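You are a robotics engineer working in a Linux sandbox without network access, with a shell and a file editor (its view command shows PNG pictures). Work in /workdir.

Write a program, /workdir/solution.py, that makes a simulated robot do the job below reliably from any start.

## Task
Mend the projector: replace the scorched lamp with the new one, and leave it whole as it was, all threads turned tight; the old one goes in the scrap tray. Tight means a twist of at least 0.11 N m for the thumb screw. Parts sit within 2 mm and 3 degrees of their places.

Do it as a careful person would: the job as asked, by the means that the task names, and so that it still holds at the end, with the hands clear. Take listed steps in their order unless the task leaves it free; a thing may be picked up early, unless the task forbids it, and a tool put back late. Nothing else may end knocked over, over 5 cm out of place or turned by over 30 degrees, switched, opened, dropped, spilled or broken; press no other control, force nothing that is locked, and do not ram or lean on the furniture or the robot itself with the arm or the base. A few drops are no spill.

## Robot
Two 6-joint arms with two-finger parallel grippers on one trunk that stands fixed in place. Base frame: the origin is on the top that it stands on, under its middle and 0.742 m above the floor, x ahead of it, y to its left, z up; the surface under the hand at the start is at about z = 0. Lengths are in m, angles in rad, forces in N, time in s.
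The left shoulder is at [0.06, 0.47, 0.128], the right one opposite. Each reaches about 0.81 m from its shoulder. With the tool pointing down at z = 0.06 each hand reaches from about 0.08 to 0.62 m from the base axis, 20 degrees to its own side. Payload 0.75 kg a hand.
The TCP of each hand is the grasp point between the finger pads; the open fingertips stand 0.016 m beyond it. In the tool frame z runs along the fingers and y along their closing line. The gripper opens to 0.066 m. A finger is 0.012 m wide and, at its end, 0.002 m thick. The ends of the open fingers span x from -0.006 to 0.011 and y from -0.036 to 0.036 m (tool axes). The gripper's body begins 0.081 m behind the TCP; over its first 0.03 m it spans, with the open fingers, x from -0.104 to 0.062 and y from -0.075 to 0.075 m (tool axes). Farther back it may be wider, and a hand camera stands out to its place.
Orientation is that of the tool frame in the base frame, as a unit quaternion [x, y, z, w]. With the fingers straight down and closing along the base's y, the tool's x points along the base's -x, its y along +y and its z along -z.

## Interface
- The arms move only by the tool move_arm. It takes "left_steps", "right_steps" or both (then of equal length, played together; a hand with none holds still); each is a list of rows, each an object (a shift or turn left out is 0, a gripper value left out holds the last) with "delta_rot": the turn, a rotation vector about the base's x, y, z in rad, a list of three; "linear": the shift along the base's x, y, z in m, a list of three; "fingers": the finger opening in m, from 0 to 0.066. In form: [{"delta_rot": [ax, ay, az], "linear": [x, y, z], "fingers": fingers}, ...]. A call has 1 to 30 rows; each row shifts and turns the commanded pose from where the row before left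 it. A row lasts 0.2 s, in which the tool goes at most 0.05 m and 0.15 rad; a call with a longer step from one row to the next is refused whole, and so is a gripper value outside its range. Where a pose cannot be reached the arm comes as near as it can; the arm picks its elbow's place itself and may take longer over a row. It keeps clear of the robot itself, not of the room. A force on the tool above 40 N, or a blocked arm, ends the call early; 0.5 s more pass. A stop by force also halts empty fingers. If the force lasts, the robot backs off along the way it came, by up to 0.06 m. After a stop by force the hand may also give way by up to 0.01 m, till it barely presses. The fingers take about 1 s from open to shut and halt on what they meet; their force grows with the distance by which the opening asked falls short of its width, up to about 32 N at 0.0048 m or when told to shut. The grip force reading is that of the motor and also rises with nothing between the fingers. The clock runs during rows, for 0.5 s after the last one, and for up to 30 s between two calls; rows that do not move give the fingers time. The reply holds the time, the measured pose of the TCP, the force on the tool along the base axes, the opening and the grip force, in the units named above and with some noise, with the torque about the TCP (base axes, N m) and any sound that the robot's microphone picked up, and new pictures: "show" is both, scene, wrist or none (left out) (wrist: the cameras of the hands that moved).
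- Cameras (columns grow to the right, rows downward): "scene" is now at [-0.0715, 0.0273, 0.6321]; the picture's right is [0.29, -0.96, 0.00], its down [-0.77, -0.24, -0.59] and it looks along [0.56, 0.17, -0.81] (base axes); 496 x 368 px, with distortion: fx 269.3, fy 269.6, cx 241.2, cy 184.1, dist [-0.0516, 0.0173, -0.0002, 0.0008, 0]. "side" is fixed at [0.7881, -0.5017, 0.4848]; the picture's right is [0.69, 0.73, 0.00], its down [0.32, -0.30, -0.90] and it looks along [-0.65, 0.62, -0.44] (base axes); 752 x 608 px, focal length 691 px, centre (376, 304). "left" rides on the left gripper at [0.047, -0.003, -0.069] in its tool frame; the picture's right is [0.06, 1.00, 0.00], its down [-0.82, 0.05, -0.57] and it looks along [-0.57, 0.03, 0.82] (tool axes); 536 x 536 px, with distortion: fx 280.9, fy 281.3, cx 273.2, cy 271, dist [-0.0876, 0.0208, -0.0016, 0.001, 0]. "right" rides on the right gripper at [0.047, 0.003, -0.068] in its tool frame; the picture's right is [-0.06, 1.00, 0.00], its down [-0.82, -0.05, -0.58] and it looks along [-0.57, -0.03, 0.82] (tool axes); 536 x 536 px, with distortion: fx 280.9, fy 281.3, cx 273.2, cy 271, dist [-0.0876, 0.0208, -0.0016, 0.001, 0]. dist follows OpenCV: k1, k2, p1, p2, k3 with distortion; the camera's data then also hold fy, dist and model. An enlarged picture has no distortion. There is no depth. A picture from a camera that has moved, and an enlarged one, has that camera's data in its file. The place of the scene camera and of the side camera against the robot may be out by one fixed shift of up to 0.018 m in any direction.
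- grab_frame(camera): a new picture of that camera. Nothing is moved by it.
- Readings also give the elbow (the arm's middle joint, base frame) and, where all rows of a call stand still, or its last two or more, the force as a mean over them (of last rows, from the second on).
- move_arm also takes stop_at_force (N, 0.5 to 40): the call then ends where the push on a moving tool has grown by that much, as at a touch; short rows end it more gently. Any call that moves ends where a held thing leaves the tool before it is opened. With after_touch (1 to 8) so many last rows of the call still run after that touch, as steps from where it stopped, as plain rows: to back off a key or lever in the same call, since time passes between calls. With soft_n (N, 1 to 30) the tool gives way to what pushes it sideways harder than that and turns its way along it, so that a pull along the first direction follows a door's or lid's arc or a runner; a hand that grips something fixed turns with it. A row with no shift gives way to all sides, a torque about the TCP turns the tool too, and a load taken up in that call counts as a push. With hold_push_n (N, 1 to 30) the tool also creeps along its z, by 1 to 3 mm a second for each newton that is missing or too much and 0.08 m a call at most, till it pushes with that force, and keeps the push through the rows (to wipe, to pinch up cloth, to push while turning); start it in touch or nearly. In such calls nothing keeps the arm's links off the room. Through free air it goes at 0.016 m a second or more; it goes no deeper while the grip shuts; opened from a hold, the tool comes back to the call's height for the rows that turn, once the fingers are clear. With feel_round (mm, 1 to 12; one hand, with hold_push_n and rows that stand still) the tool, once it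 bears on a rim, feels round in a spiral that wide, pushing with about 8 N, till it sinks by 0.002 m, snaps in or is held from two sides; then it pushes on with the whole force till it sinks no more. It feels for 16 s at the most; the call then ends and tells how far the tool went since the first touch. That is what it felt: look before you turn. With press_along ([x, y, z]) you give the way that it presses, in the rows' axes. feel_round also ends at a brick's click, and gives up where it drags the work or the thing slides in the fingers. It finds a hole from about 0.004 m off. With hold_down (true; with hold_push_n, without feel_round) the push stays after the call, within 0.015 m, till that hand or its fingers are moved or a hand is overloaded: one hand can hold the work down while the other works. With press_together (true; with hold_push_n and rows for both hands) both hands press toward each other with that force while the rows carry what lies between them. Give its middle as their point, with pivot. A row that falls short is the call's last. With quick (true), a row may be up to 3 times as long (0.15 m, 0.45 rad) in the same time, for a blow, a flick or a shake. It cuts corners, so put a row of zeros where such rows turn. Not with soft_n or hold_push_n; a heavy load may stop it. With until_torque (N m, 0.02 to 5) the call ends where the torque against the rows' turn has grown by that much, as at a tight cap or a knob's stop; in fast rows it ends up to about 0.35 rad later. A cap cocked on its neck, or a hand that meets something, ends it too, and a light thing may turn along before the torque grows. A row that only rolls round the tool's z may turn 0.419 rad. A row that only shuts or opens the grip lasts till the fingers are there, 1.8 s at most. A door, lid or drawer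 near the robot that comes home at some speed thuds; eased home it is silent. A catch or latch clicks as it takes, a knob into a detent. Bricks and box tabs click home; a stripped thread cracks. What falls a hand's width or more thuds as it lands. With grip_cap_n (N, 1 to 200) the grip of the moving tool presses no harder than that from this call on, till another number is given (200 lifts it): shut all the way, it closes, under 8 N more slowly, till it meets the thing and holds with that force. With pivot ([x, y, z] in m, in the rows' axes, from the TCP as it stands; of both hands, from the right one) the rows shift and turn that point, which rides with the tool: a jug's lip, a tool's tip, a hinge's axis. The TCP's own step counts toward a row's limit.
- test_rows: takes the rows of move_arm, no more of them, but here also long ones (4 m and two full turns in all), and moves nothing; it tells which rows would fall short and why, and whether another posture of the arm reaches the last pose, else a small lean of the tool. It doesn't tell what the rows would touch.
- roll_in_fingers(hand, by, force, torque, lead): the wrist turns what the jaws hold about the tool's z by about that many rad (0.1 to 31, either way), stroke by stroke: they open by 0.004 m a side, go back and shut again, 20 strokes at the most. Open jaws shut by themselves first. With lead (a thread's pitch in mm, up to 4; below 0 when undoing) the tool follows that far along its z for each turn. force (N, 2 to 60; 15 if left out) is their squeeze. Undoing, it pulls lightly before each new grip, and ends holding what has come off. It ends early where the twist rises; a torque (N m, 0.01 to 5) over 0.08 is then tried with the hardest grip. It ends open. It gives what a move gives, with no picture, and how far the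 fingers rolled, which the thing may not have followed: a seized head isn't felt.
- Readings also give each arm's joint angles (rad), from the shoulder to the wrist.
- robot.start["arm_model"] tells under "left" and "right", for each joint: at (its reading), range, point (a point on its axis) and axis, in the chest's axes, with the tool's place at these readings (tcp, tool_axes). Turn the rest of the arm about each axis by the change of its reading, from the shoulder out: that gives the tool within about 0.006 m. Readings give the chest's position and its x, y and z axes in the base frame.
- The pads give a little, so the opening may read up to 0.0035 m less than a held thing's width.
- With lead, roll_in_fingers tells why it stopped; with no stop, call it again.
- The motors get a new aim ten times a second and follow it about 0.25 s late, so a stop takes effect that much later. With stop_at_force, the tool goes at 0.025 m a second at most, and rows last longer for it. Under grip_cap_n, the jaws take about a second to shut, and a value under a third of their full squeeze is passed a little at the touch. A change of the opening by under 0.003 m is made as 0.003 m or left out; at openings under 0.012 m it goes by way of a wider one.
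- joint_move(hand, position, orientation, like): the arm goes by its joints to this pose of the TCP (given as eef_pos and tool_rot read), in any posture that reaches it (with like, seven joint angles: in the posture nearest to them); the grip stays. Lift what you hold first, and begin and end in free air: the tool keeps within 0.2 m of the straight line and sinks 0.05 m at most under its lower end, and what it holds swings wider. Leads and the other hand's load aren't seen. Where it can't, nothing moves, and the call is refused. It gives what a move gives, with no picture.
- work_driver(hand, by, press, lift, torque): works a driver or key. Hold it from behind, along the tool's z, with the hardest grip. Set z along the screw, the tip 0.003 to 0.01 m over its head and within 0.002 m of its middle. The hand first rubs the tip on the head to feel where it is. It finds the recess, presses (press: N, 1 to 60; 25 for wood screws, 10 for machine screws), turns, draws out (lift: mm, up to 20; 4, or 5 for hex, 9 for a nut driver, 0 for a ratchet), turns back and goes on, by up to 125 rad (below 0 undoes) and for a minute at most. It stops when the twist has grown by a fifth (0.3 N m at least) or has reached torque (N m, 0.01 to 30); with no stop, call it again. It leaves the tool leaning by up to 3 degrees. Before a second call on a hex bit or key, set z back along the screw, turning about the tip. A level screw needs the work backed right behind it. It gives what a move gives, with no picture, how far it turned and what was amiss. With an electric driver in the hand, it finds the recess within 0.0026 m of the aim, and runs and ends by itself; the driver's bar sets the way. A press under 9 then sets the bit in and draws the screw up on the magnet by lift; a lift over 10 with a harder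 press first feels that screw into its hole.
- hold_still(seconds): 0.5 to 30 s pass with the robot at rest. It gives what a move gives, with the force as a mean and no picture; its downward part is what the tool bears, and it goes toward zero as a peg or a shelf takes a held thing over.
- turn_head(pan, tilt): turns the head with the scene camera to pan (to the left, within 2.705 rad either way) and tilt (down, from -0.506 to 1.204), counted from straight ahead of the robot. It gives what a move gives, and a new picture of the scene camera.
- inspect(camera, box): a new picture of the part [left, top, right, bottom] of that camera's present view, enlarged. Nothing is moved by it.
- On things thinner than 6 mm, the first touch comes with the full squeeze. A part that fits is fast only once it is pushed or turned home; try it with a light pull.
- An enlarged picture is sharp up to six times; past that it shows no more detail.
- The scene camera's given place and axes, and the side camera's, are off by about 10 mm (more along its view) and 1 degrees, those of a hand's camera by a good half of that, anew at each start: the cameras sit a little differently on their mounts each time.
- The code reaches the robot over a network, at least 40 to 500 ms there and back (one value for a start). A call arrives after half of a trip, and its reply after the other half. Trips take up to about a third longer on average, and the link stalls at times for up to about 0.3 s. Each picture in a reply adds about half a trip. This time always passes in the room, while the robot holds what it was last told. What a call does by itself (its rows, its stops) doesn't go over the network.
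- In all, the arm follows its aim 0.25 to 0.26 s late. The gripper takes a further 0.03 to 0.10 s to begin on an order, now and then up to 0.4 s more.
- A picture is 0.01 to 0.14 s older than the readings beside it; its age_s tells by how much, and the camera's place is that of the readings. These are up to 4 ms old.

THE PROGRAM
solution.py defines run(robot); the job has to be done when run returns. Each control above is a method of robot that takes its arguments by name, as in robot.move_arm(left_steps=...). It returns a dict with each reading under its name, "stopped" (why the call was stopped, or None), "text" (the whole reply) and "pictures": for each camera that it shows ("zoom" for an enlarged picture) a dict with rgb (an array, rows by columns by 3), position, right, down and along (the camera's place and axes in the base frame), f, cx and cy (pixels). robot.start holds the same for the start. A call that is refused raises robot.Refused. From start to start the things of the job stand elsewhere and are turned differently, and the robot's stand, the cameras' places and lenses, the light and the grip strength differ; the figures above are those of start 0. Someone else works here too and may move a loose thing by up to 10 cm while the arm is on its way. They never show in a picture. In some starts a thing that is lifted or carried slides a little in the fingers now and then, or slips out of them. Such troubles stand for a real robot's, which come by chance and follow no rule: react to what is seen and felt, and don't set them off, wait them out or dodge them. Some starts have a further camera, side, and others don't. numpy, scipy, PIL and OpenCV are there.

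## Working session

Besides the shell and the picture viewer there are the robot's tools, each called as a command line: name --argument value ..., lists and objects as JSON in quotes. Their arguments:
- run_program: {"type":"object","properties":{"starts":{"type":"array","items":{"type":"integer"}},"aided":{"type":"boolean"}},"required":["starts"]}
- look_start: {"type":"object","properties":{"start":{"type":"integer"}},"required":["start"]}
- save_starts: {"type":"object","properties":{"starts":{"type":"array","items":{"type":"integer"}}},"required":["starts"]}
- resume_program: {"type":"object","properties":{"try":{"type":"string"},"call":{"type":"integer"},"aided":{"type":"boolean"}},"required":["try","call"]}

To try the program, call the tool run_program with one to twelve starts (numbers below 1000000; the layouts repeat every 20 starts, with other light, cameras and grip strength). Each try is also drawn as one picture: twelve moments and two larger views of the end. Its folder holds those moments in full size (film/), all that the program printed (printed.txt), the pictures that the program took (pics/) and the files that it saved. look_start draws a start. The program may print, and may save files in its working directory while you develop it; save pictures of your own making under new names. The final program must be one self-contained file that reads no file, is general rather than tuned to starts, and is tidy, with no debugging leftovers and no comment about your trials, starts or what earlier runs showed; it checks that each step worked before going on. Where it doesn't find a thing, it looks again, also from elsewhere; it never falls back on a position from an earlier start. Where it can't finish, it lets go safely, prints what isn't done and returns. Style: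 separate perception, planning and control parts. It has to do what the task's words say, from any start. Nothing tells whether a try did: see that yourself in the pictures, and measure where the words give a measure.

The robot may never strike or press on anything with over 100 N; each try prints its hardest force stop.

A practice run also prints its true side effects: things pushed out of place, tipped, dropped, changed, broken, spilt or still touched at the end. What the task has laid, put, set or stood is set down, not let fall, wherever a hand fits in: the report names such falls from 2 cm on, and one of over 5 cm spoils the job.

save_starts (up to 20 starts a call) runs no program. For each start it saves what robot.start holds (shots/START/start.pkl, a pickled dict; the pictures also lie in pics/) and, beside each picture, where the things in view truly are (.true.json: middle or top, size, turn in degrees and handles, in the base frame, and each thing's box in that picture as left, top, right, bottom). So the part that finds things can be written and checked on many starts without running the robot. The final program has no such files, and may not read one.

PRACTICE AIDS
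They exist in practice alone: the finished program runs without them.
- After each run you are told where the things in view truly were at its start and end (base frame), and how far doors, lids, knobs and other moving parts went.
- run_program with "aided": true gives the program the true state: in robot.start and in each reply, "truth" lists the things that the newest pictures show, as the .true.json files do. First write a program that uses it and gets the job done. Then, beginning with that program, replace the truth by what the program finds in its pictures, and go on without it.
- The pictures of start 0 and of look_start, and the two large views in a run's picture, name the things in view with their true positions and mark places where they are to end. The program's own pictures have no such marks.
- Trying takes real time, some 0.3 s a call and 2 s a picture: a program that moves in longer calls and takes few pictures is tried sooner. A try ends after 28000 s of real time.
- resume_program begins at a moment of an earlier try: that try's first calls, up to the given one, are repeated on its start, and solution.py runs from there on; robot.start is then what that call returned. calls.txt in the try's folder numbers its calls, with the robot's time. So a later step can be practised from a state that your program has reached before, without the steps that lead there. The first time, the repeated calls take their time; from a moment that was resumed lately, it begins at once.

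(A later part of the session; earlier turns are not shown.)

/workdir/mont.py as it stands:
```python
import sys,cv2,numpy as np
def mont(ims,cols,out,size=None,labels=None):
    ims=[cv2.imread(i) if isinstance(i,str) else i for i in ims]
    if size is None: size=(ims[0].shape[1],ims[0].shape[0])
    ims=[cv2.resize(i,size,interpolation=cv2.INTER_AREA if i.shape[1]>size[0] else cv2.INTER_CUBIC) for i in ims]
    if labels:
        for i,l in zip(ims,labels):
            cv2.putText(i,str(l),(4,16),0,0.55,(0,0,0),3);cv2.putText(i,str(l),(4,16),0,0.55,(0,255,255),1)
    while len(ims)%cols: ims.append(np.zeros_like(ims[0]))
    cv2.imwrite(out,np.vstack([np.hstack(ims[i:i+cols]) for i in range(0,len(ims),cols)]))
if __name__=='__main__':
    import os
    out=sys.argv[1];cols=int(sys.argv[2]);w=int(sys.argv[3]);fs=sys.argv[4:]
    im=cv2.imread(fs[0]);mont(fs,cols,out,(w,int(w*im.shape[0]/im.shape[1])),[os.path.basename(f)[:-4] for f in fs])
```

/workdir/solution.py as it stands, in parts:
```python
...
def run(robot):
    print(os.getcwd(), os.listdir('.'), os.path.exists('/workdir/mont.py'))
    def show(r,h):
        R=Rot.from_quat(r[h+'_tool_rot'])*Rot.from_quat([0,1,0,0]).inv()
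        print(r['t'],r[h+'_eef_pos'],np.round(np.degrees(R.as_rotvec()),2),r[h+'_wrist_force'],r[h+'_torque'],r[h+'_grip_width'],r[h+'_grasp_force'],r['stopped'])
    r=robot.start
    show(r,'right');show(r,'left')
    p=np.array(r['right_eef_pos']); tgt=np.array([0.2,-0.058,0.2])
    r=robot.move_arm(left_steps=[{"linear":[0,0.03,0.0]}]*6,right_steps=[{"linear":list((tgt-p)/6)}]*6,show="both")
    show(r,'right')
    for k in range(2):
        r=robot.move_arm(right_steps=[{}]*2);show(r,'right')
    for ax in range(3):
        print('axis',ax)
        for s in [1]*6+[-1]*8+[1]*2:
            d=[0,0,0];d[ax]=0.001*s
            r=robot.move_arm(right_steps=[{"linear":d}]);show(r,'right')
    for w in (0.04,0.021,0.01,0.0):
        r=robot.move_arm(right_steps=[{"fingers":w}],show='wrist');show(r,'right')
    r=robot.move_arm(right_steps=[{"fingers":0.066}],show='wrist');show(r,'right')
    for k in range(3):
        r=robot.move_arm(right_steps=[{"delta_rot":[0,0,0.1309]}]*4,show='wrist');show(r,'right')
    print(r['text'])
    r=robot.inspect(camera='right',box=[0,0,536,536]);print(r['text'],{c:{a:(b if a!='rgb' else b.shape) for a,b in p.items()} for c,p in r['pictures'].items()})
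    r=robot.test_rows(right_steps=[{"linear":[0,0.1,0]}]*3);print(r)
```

```bash
cd /workdir; d=$(ls -d runs/* | tail -1); cat $d/printed.txt | cut -c1-400; python3 mont.py v/a.png 3 536 $d/pics/*right*.png
```

```text
/workdir/runs/003_start3 ['.link', 'solution.py', 'printed.txt', 'pics'] True
0.0 [0.3191, -0.1498, 0.2612] [-0.8   0.57  0.34] [0.6, 0.1, -0.8] [0.0, -0.01, -0.04] 0.066 0.0 None
0.0 [0.3021, 0.1828, 0.2619] [ 0.69  0.57 -0.23] [-0.4, -0.3, 0.5] [0.01, 0.03, -0.01] 0.066 0.0 None
1.8 [0.1987, -0.058, 0.204] [-0.57  0.11  0.34] [-0.2, 1.4, 2.8] [-0.14, 0.11, -0.02] 0.066 0.0 None
3.1 [0.1988, -0.0578, 0.2038] [-0.57  0.11  0.34] [0.3, 1.1, 2.5] [-0.18, 0.15, -0.01] 0.066 0.0 None
4.2 [0.1988, -0.0578, 0.2038] [-0.57  0.11  0.34] [0.3, -0.2, 3.2] [-0.14, 0.16, 0.01] 0.066 0.2 None
axis 0
5.1 [0.1988, -0.0578, 0.2037] [-0.57  0.11  0.34] [-0.1, -0.1, 2.4] [-0.08, 0.14, 0.01] 0.066 0.0 None
5.9 [0.1988, -0.0578, 0.2037] [-0.57  0.11  0.34] [0.2, -1.1, 2.0] [-0.09, 0.09, 0.02] 0.066 0.1 None
6.8 [0.2011, -0.0586, 0.2035] [-0.69  0.11  0.23] [-0.7, -0.6, 1.7] [-0.13, 0.13, -0.05] 0.066 0.1 None
7.6 [0.2011, -0.0586, 0.2035] [-0.69  0.11  0.23] [-0.2, -0.3, 1.9] [-0.19, 0.14, 0.04] 0.066 0.0 None
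8.5 [0.203, -0.0592, 0.203] [-0.69  0.11  0.23] [0.2, -1.0, 1.3] [-0.13, 0.14, -0.01] 0.066 0.1 None
9.3 [0.2041, -0.0594, 0.2026] [-0.8   0.11  0.34] [-1.7, -3.0, 0.7] [-0.06, 0.08, -0.02] 0.066 0.1 None
10.2 [0.2042, -0.0594, 0.2021] [-0.8   0.11  0.34] [-0.9, -3.8, -0.2] [-0.09, 0.06, -0.01] 0.066 0.0 None
11.1 [0.2042, -0.0594, 0.2021] [-0.8   0.11  0.34] [-0.6, -3.4, 0.1] [-0.05, 0.06, -0.02] 0.066 0.2 None
11.9 [0.2042, -0.0594, 0.2021] [-0.8   0.11  0.34] [-1.7, -4.7, -1.2] [0.04, 0.07, 0.0] 0.066 0.1 None
12.8 [0.2031, -0.0589, 0.2024] [-0.8   0.11  0.34] [-1.1, -1.9, 0.4] [-0.03, 0.09, 0.0] 0.066 0.0 None
13.7 [0.2023, -0.0586, 0.2021] [-0.8   0.11  0.23] [0.4, -3.0, 0.0] [-0.01, 0.06, 0.02] 0.066 0.0 None
14.5 [0.2013, -0.0583, 0.2023] [-0.8   0.11  0.23] [-0.2, -2.6, 0.9] [-0.06, 0.08, 0.01] 0.066 0.1 None
15.4 [0.2, -0.0581, 0.2022] [-0.8   0.11  0.23] [1.8, 4.2, 3.4] [-0.16, 0.16, -0.01] 0.066 0.0 None
16.2 [0.1985, -0.0574, 0.2022] [-0.8   0.11  0.34] [1.8, 4.8, 3.5] [-0.16, 0.14, 0.01] 0.066 0.1 None
17.1 [0.1985, -0.0574, 0.2022] [-0.8   0.11  0.34] [1.2, 4.0, 3.8] [-0.15, 0.11, -0.03] 0.066 0.1 None
18.0 [0.1985, -0.0574, 0.2022] [-0.8   0.11  0.34] [-0.5, 0.9, 2.0] [-0.08, 0.1, 0.03] 0.066 0.1 None
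axis 1
18.8 [0.1985, -0.0574, 0.2022] [-0.8   0.11  0.34] [0.4, 1.1, 1.8] [-0.07, 0.1, 0.02] 0.066 0.0 None
19.7 [0.1985, -0.0573, 0.2021] [-0.8   0.11  0.34] [-2.1, -5.6, -0.7] [0.05, 0.09, 0.01] 0.066 0.1 None
20.6 [0.1987, -0.0573, 0.2007] [-1.03  0.23  0.34] [-2.2, -6.2, -1.8] [-0.06, 0.02, -0.02] 0.066 0.1 None
21.4 [0.1986, -0.0572, 0.1999] [-1.15  0.23  0.34] [-3.0, -7.9, -3.0] [-0.14, 0.03, 0.0] 0.066 0.1 None
22.3 [0.1991, -0.056, 0.1996] [-1.03  0.23  0.34] [-3.1, -9.8, -3.0] [0.02, -0.03, 0.01] 0.066 0.1 None
23.1 [0.1991, -0.056, 0.1996] [-1.03  0.23  0.34] [-2.8, -8.5, -3.9] [0.02, -0.03, -0.01] 0.066 0.1 None
24.0 [0.1992, -0.0552, 0.2007] [-0.92  0.11  0.34] [-2.5, -9.4, -3.0] [0.2, -0.09, -0.03] 0.066 0.1 None
24.8 [0.1992, -0.0552, 0.2006] [-0.92  0.11  0.34] [-1.3, -3.7, -1.7] [0.04, -0.06, 0.02] 0.066 0.0 None
25.7 [0.1992, -0.0552, 0.2006] [-0.92  0.11  0.34] [0.4, 0.0, 0.7] [-0.03, -0.03, 0.01] 0.066 0.0 None
26.6 [0.1992, -0.0552, 0.2006] [-0.92  0.11  0.34] [1.4, 3.2, 1.4] [-0.08, -0.02, -0.03] 0.066 0.2 None
27.4 [0.199, -0.056, 0.1992] [-1.15  0.23  0.34] [2.9, 7.7, 3.2] [-0.24, 0.03, 0.01] 0.066 0.1 None
28.3 [0.1995, -0.057, 0.1974] [-1.26  0.34  0.34] [1.7, 8.8, 3.1] [-0.21, 0.04, -0.03] 0.066 0.2 None
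29.2 [0.1991, -0.0578, 0.1958] [-1.49  0.46  0.34] [3.8, 10.0, 3.5] [-0.19, 0.03, -0.03] 0.066 0.0 None
30.0 [0.1997, -0.0582, 0.1948] [-1.6   0.34  0.23] [2.8, 10.8, 3.0] [-0.21, 0.03, 0.01] 0.066 0.0 None
30.9 [0.1997, -0.0582, 0.1948] [-1.6   0.34  0.23] [2.9, 11.7, 3.0] [-0.27, 0.04, 0.0] 0.066 0.0 None
31.7 [0.1997, -0.0582, 0.1948] [-1.6   0.34  0.23] [0.8, 2.6, -1.5] [0.07, -0.05, -0.04] 0.066 0.0 None
axis 2
32.6 [0.1997, -0.0582, 0.1948] [-1.6   0.34  0.23] [0.0, 0.5, -2.6] [0.12, -0.07, 0.01] 0.066 0.0 None
33.4 [0.1996, -0.0585, 0.1948] [-1.72  0.34  0.23] [-0.7, -1.9, -3.8] [0.18, -0.12, -0.02] 0.066 0.1 None
34.3 [0.1994, -0.0593, 0.1948] [-1.83  0.46  0.23] [-0.6, -2.3, -4.8] [0.2, -0.12, 0.01] 0.066 0.0 None
35.2 [0.1994, -0.0593, 0.1949] [-1.83  0.46  0.23] [-1.3, -2.1, -5.1] [0.21, -0.11, 0.01] 0.066 0.1 None
36.0 [0.1993, -0.0591, 0.1959] [-1.83  0.46  0.23] [-1.3, -1.6, -4.4] [0.22, -0.1, 0.0] 0.066 0.0 None
36.9 [0.1992, -0.0594, 0.1962] [-1.95  0.46  0.23] [-0.1, -1.3, -4.5] [0.19, -0.11, -0.03] 0.066 0.1 None
37.8 [0.1992, -0.0595, 0.1962] [-1.95  0.46  0.23] [-0.2, -0.6, -4.6] [0.16, -0.07, 0.01] 0.066 0.1 None
38.8 [0.1992, -0.0595, 0.1962] [-1.95  0.46  0.23] [0.2, 0.0, -3.3] [0.01, -0.04, -0.01] 0.066 0.0 None
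39.6 [0.1992, -0.0595, 0.1962] [-1.95  0.46  0.23] [-0.1, 2.8, -1.3] [-0.16, 0.06, 0.01] 0.066 0.0 None
40.5 [0.1993, -0.0591, 0.1962] [-1.83  0.46  0.23] [1.7, 4.5, 0.2] [-0.2, 0.07, 0.0] 0.066 0.1 None
41.4 [0.1997, -0.0585, 0.1961] [-1.6   0.46  0.23] [1.9, 9.1, 2.4] [-0.22, 0.03, 0.0] 0.066 0.0 None
42.2 [0.1999, -0.0578, 0.1961] [-1.49  0.34  0.34] [3.2, 9.0, 2.7] [-0.19, 0.04, 0.01] 0.066 0.0 None
43.1 [0.2, -0.0574, 0.1961] [-1.38  0.23  0.34] [3.4, 8.5, 2.8] [-0.24, 0.06, 0.02] 0.066 0.0 None
44.0 [0.2, -0.0571, 0.196] [-1.26  0.23  0.34] [2.0, 8.5, 3.4] [-0.23, 0.05, -0.05] 0.066 0.1 None
44.8 [0.2, -0.0571, 0.196] [-1.26  0.23  0.34] [2.7, 8.5, 2.5] [-0.1, -0.06, -0.01] 0.066 0.0 None
45.7 [0.2, -0.0571, 0.196] [-1.26  0.23  0.34] [2.2, 5.5, 1.7] [0.05, -0.09, -0.01] 0.066 0.1 None
47.0 [0.1996, -0.057, 0.196] [-1.15  0.46  0.23] [3.3, 8.7, 2.7] [-0.04, -0.05, -0.04] 0.04 0.1 None
48.1 [0.2004, -0.0572, 0.196] [-1.26  0.34  0.23] [1.4, 5.3, 0.2] [0.23, 0.03, 0.0] 0.0209 0.1 None
49.2 [0.1999, -0.0571, 0.196] [-1.26  0.34  0.23] [2.2, 8.8, 2.3] [-0.12, -0.06, 0.02] 0.0099 0.0 None
50.4 [0.1997, -0.0577, 0.196] [-1.38  0.46  0.23] [2.9, 6.5, 2.0] [-0.19, 0.11, 0.01] 0.0 26.0 None
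52.1 [0.1999, -0.0574, 0.1956] [-1.26  0.34  0.23] [1.0, 2.4, -1.2] [0.17, -0.11, -0.02] 0.0656 0.1 None
53.7 [0.1996, -0.0572, 0.1947] [-1.04  0.81 29.91] [3.2, 10.6, 2.9] [-0.22, 0.12, -0.02] 0.0656 0.0 None
55.2 [0.1997, -0.0584, 0.1946] [-1.08  1.32 59.74] [1.0, 2.5, -1.7] [0.17, 0.03, -0.04] 0.0656 0.0 None
56.7 [0.1995, -0.0585, 0.1954] [-0.76  1.66 90.32] [0.0, 0.3, -2.0] [0.13, -0.16, -0.01] 0.0656 0.1 None
t: 56.7
left_eef_pos: [0.3035, 0.3618, 0.2646]
left_tool_rot: [0.002, 1.0, 0.003, -0.005]
left_wrist_force: [6.0, -3.3, 3.3]
left_torque: [0.04, -0.2, 0.03]
left_grip_width: 0.066
left_grasp_force: 0.0
left_joint angles: [0.417, -0.291, 0.0, 1.756, 0.0, 1.689, 0.414]
left_elbow: [0.0332, 0.482, 0.432]
right_eef_pos: [0.1995, -0.0585, 0.1954]
right_tool_rot: [0.709, -0.705, 0.006, 0.013]
right_wrist_force: [0.0, 0.3, -2.0]
right_torque: [0.13, -0.16, -0.01]
right_grip_width: 0.0656
right_grasp_force: 0.1
right_joint angles: [1.243, 0.281, 0.0, 1.306, 0.002, 1.585, -0.333]
right_elbow: [0.1049, -0.3372, 0.4]
right joints allow a turn about the tool's z of: [3.316, -2.618]
chest position: [0.0002, -0.0001, 0.1281]
chest axes: [[1.0, 0.0, 0.0], [0.0, 1.0, 0.0], [0.0, 0.0, 1.0]]
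head pan, tilt: [0.199, 1.115]
0.90 times; it has an f, cx and cy of its own {'zoom': {'position': array([ 0.1975, -0.1009,  0.2633]), 'right': array([-0.9985,  0.0541,  0.0103]), 'down': array([0.0507, 0.8328, 0.5513]), 'along': array([ 0.0213,  0.551 , -0.8343]), 'f': 254.0, 'cx': 274.3, 'cy': 268.9, 'age_s': 0.038, 'rgb': (536, 536, 3)}}
{'stopped': None, 'text': 'right hand would fall short: row 2, 3 (row 2: the arm is stretched; short by 0.091 m and 0.0 rad; no clear posture reaches the last pose from here)', 'right hand would fall short': 'row 2, 3 (row 2: the arm is stretched; short by 0.091 m and 0.0 rad; no clear posture reaches the last pose from here)', 'truth': [{'name': 'lamp cover', 'centre': [0.221, -0.002, 0.115], 'si
```

View /workdir/v/a.png

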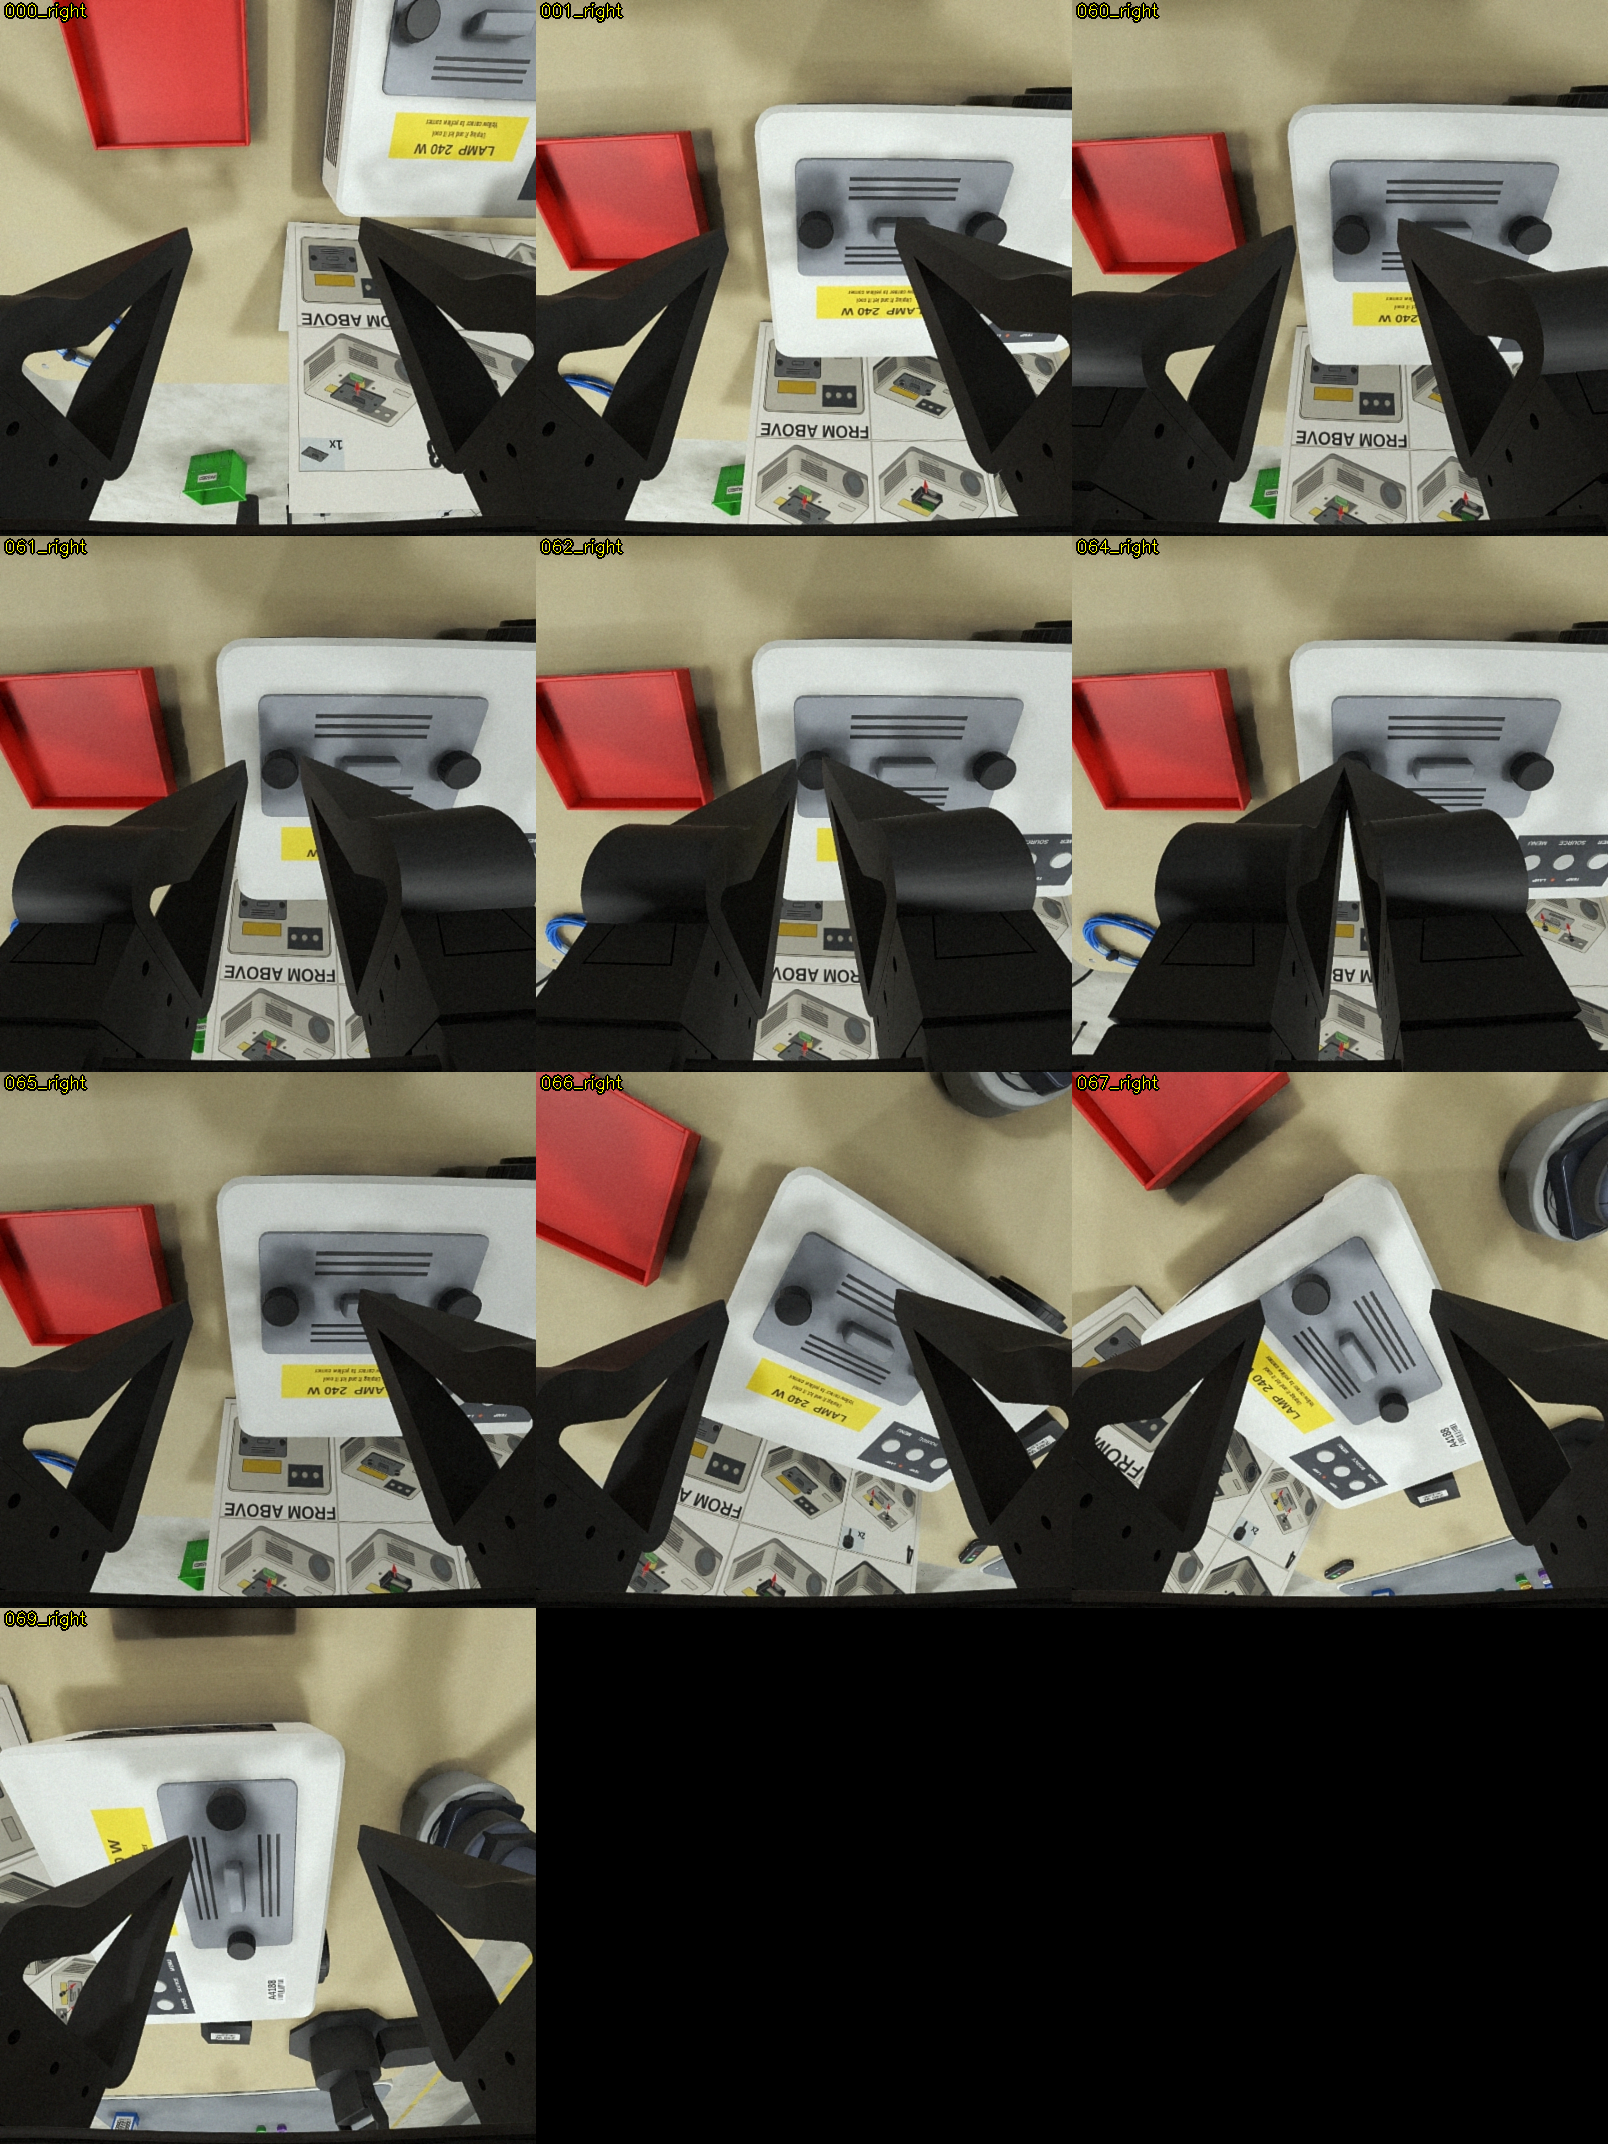

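```bash
cd /workdir; mkdir -p src; cat > src/a_head.py <<'E'
"""Replace a projector's scorched lamp with two soft arms, guided by the hand cameras."""
import cv2
import numpy as np
from scipy import ndimage
from scipy.optimize import least_squares
from scipy.spatial.transform import Rotation

MM = 0.001
X, Y, Z = np.eye(3)


# ----------------------------------------------------------------------------------------------
# Geometry: a pose is a 4 x 4 matrix
# ----------------------------------------------------------------------------------------------

def unit(v):
    return np.asarray(v, float) / np.linalg.norm(v)


def pose(rot=None, at=(0, 0, 0)):
    out = np.eye(4)
    if rot is not None:
        out[:3, :3] = rot
    out[:3, 3] = at
    return out


def shift(x=0.0, y=0.0, z=0.0):
    return pose(at=(x, y, z))


def turn(rotvec):
    return pose(cv2.Rodrigues(np.asarray(rotvec, float))[0])


def inv(p):
    return pose(p[:3, :3].T, -p[:3, :3].T @ p[:3, 3])


def apply(p, points):
    return np.asarray(points, float) @ p[:3, :3].T + p[:3, 3]


def rotvec(rot):
    return Rotation.from_matrix(rot[:3, :3]).as_rotvec()


def gap(a, b):
    """Shift and turn, along the outer axes, that take pose a to pose b."""
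    return np.r_[b[:3, 3] - a[:3, 3], rotvec(b[:3, :3] @ a[:3, :3].T)]


def moved(p, step):
    """Pose p shifted, and turned about its own origin, by a step along the outer axes."""
    return pose(turn(step[3:])[:3, :3] @ p[:3, :3], p[:3, 3] + step[:3])


def wrap(angle):
    return (angle + np.pi) % (2 * np.pi) - np.pi


def heading(v):
    return np.arctan2(v[1], v[0])


def angle_between(a, b):
    return np.arccos(np.clip(unit(a) @ unit(b), -1, 1))
E
cat > dev.py <<'E'
import sys,json,glob,pickle,os
sys.path.insert(0,'/workdir')
import numpy as np, cv2
from mont import mont
np.set_printoptions(precision=4,suppress=True,linewidth=170)
def loadpic(f):
    f=f[:-4] if f.endswith('.png') else f
    d=json.load(open(f+'.json'))
    d={k:(np.array(v) if isinstance(v,list) else v) for k,v in d.items()}
    d['rgb']=cv2.imread(f+'.png')[:,:,::-1].copy()
    return d
def grid(im,x0,y0,res,step=10):
    """im: rectified picture, column = x0+u*res (mm), row = y0+v*res"""
    im=im.copy();ov=im.copy()
    h,w=im.shape[:2]
    for k in range(-400,401,step):
        u=int(round((k-x0)/res));v=int(round((k-y0)/res))
        if 0<=u<w: cv2.line(ov,(u,0),(u,h),(255,0,255),1);cv2.putText(im,str(k),(u+1,10),0,.35,(0,0,255),1);cv2.putText(ov,str(k),(u+1,10),0,.35,(0,0,255),1)
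        if 0<=v<h: cv2.line(ov,(0,v),(w,v),(255,0,255),1);cv2.putText(im,str(k),(0,v-1),0,.35,(0,0,255),1);cv2.putText(ov,str(k),(0,v-1),0,.35,(0,0,255),1)
    return cv2.addWeighted(im,.75,ov,.25,0)
E
python3 - <<'E'
from dev import *
exec(open('src/a_head.py').read())
p=loadpic('runs/002_start8/pics/010_zoom')
R=np.c_[p['right'],p['down'],p['along']]
res=0.2
u,v=np.meshgrid(np.arange(-210,110,res),np.arange(-145,85,res))
P=np.stack([0.271-v*1e-3,0.098-u*1e-3,0*u+0.106],-1)
c=(P-p['position'])@R
im=cv2.remap(p['rgb'][:,:,::-1].copy(),(c[...,0]/c[...,2]*p['f']+p['cx']).astype('f4'),(c[...,1]/c[...,2]*p['f']+p['cy']).astype('f4'),cv2.INTER_CUBIC)
cv2.imwrite('v/a.png',grid(im,-210,-145,res))
E
```

```text
(no output)
```

View /workdir/v/a.png

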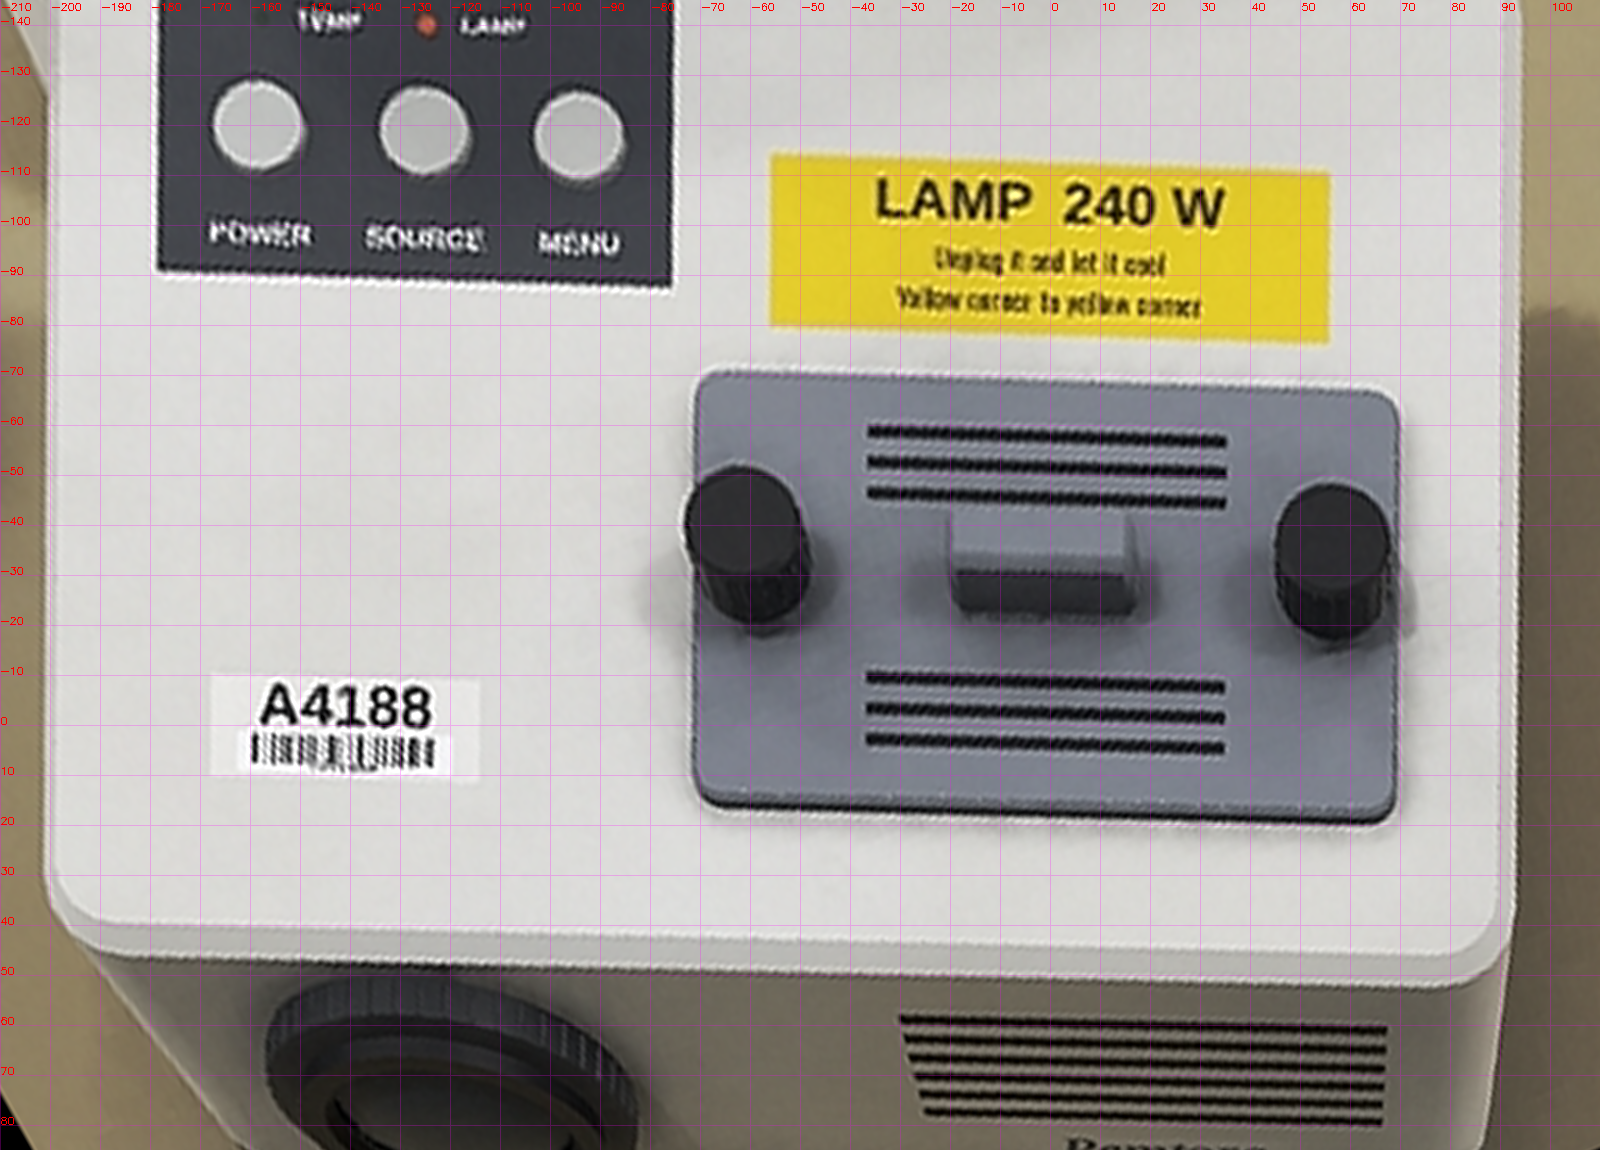

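```bash
cd /workdir; python3 - <<'E'
from dev import *
ims=[]
for f in ['runs/003_start3/pics/065_right','runs/003_start3/pics/061_right']:
    im=loadpic(f)['rgb'][180:536,:,::-1]
    im=(255*(im/255.)**0.45).astype('u1')
    im=cv2.resize(im,None,fx=2.5,fy=2.5,interpolation=cv2.INTER_CUBIC)
    ims.append(grid(im,-0.3,180-0.3,0.4,20) if 0 else im)
    for k in range(0,536,20):
        cv2.putText(ims[-1],str(k),(int(k*2.5),10),0,.35,(0,0,255),1); cv2.line(ims[-1],(int(k*2.5),0),(int(k*2.5),18),(0,0,255))
        if k>180: cv2.putText(ims[-1],str(k),(0,int((k-180)*2.5)),0,.35,(0,0,255),1)
cv2.imwrite('v/a.png',np.vstack(ims))
import pickle
for s in range(0,20,2):
    d=pickle.load(open(f'shots/{s}/start.pkl','rb'))
    from scipy.spatial.transform import Rotation as Ro
    for h in('left','right'):
        p=d['pictures'][h];R=Ro.from_quat(d[h+'_tool_rot']).as_matrix()
        print(s,h,R.T@(p['position']-d[h+'_eef_pos']),R.T@p['right'],R.T@p['along'],p['f'],p['cx'],p['cy'],p['rgb'].shape,p.get('dist'),d['pictures']['scene']['f'],d['pictures']['scene']['rgb'].shape) 
E
```

```text
0 left [ 0.0472 -0.0025 -0.0676] [0.0605 0.9982 0.001 ] [-0.5727  0.0338  0.8191] 280.9 273.2 271.0 (536, 536, 3) [-0.0876  0.0208 -0.0016  0.001   0.    ] 269.3 (368, 496, 3)
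0 right [ 0.0463  0.0035 -0.0697] [-0.0594  0.9983  0.0002] [-0.574  -0.0344  0.8181] 280.9 273.2 271.0 (536, 536, 3) [-0.0876  0.0208 -0.0016  0.001   0.    ] 269.3 (368, 496, 3)
2 left [ 0.0475 -0.0024 -0.0676] [ 0.0594  0.9982 -0.0013] [-0.5731  0.0353  0.8187] 280.9 273.2 271.0 (536, 536, 3) [-0.0876  0.0208 -0.0016  0.001   0.    ] 275.1 (368, 496, 3)
2 right [ 0.0464  0.0036 -0.0697] [-0.0606  0.9982 -0.0007] [-0.5735 -0.0342  0.8184] 280.9 273.2 271.0 (536, 536, 3) [-0.0876  0.0208 -0.0016  0.001   0.    ] 275.1 (368, 496, 3)
4 left [ 0.0472 -0.0025 -0.0677] [ 0.0614  0.998  -0.0013] [-0.5721  0.0363  0.8193] 280.9 273.2 271.0 (536, 536, 3) [-0.0876  0.0208 -0.0016  0.001   0.    ] 275.6 (368, 496, 3)
4 right [ 0.0462  0.0034 -0.0698] [-0.0592  0.9982 -0.0017] [-0.5734 -0.0326  0.8186] 280.9 273.2 271.0 (536, 536, 3) [-0.0876  0.0208 -0.0016  0.001   0.    ] 275.6 (368, 496, 3)
6 left [ 0.0473 -0.0023 -0.0676] [0.0618 0.9981 0.0011] [-0.5729  0.0346  0.8188] 280.9 273.2 271.0 (536, 536, 3) [-0.0876  0.0208 -0.0016  0.001   0.    ] 198.4 (368, 496, 3)
6 right [ 0.046   0.004  -0.0697] [-0.0584  0.9983  0.0012] [-0.5744 -0.0347  0.8179] 280.9 273.2 271.0 (536, 536, 3) [-0.0876  0.0208 -0.0016  0.001   0.    ] 198.4 (368, 496, 3)
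8 left [ 0.0471 -0.0022 -0.0677] [0.0604 0.9982 0.0006] [-0.5742  0.0342  0.818 ] 280.9 273.2 271.0 (536, 536, 3) [-0.0876  0.0208 -0.0016  0.001   0.    ] 248.3 (368, 496, 3)
8 right [ 0.0464  0.0034 -0.07  ] [-0.0596  0.9982 -0.    ] [-0.5751 -0.0343  0.8174] 280.9 273.2 271.0 (536, 536, 3) [-0.0876  0.0208 -0.0016  0.001   0.    ] 248.3 (368, 496, 3)
10 left [ 0.0475 -0.0027 -0.0675] [0.0606 0.9982 0.001 ] [-0.5743  0.034   0.8179] 280.9 273.2 271.0 (536, 536, 3) [-0.0876  0.0208 -0.0016  0.001   0.    ] 244.3 (368, 496, 3)
10 right [ 0.0463  0.0034 -0.0696] [-0.0592  0.9982  0.0002] [-0.5743 -0.0342  0.818 ] 280.9 273.2 271.0 (536, 536, 3) [-0.0876  0.0208 -0.0016  0.001   0.    ] 244.3 (368, 496, 3)
12 left [ 0.0486 -0.0026 -0.0669] [0.0594 0.9982 0.0001] [-0.5737  0.0341  0.8184] 280.9 273.2 271.0 (536, 536, 3) [-0.0876  0.0208 -0.0016  0.001   0.    ] 262.1 (368, 496, 3)
12 right [ 0.0461  0.0031 -0.0699] [-0.0611  0.9981 -0.0003] [-0.5727 -0.0349  0.819 ] 280.9 273.2 271.0 (536, 536, 3) [-0.0876  0.0208 -0.0016  0.001   0.    ] 262.1 (368, 496, 3)
14 left [ 0.0473 -0.0024 -0.0676] [0.0602 0.9981 0.0001] [-0.573   0.0345  0.819 ] 280.9 273.2 271.0 (536, 536, 3) [-0.0876  0.0208 -0.0016  0.001   0.    ] 256.7 (368, 496, 3)
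14 right [ 0.0443  0.0033 -0.0673] [-0.0615  0.9982  0.0003] [-0.5733 -0.0356  0.8186] 280.9 273.2 271.0 (536, 536, 3) [-0.0876  0.0208 -0.0016  0.001   0.    ] 256.7 (368, 496, 3)
16 left [ 0.0473 -0.0023 -0.0679] [ 0.0597  0.9983 -0.    ] [-0.5741  0.0343  0.8181] 280.9 273.2 271.0 (536, 536, 3) [-0.0876  0.0208 -0.0016  0.001   0.    ] 226.3 (368, 496, 3)
16 right [ 0.0462  0.0032 -0.0697] [-0.0594  0.9982 -0.0003] [-0.5744 -0.0338  0.8178] 280.9 273.2 271.0 (536, 536, 3) [-0.0876  0.0208 -0.0016  0.001   0.    ] 226.3 (368, 496, 3)
18 left [ 0.0472 -0.0025 -0.0677] [0.0587 0.9983 0.0035] [-0.5737  0.0309  0.8184] 280.9 273.2 271.0 (536, 536, 3) [-0.0876  0.0208 -0.0016  0.001   0.    ] 222.8 (368, 496, 3)
18 right [ 0.046   0.0033 -0.0691] [-0.0611  0.9981  0.0031] [-0.5725 -0.0376  0.8191] 280.9 273.2 271.0 (536, 536, 3) [-0.0876  0.0208 -0.0016  0.001   0.    ] 222.8 (368, 496, 3)
```

View /workdir/v/a.png

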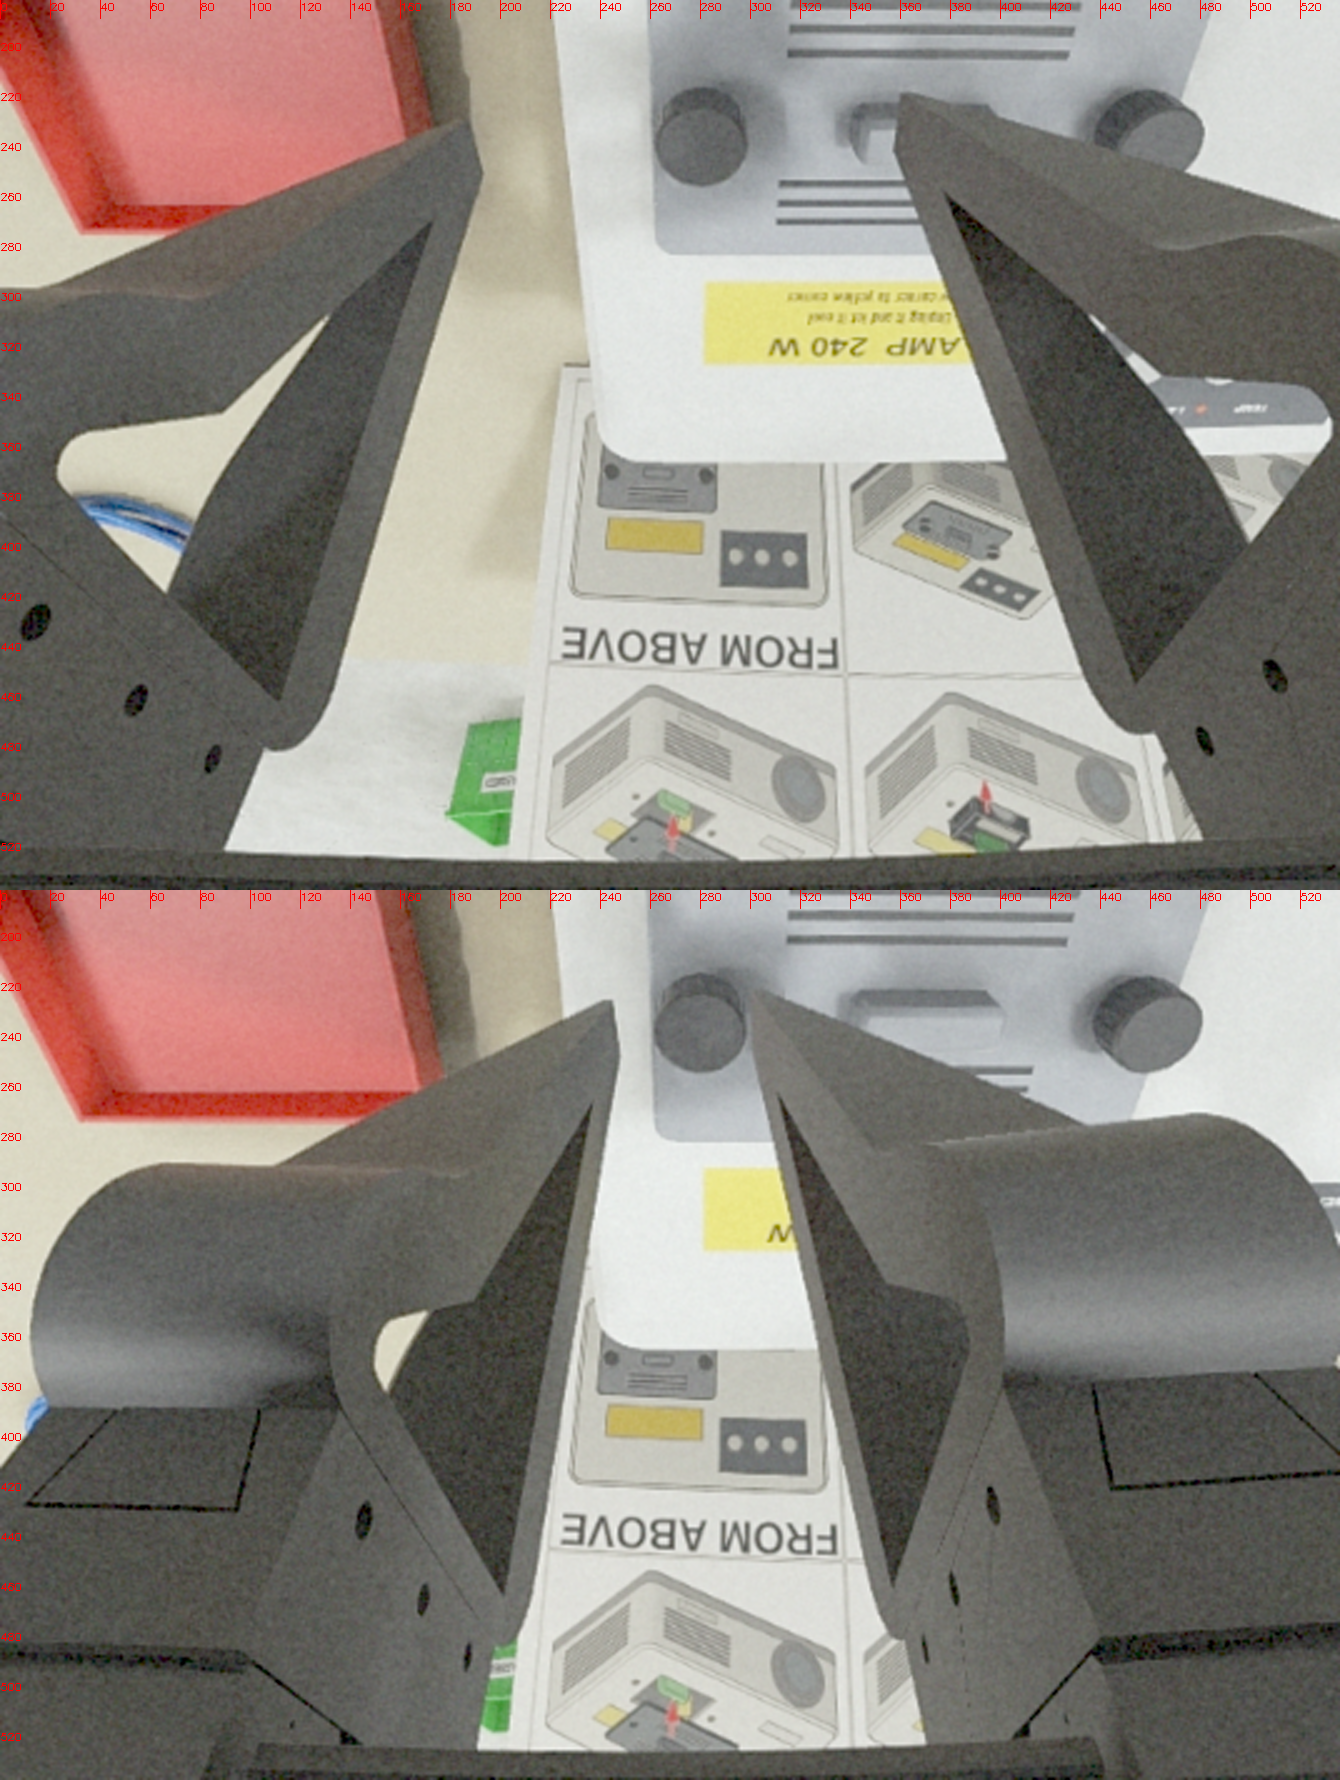

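```bash
cd /workdir; python3 - <<'E'
from dev import *
mont([f'shots/{s}/pics/000_{h}.png' for s in range(0,12) for h in('left','right')],6,'v/a.png',(280,280),[f'{s}{h}' for s in range(12) for h in 'LR'])
E
```

```text
(no output)
```

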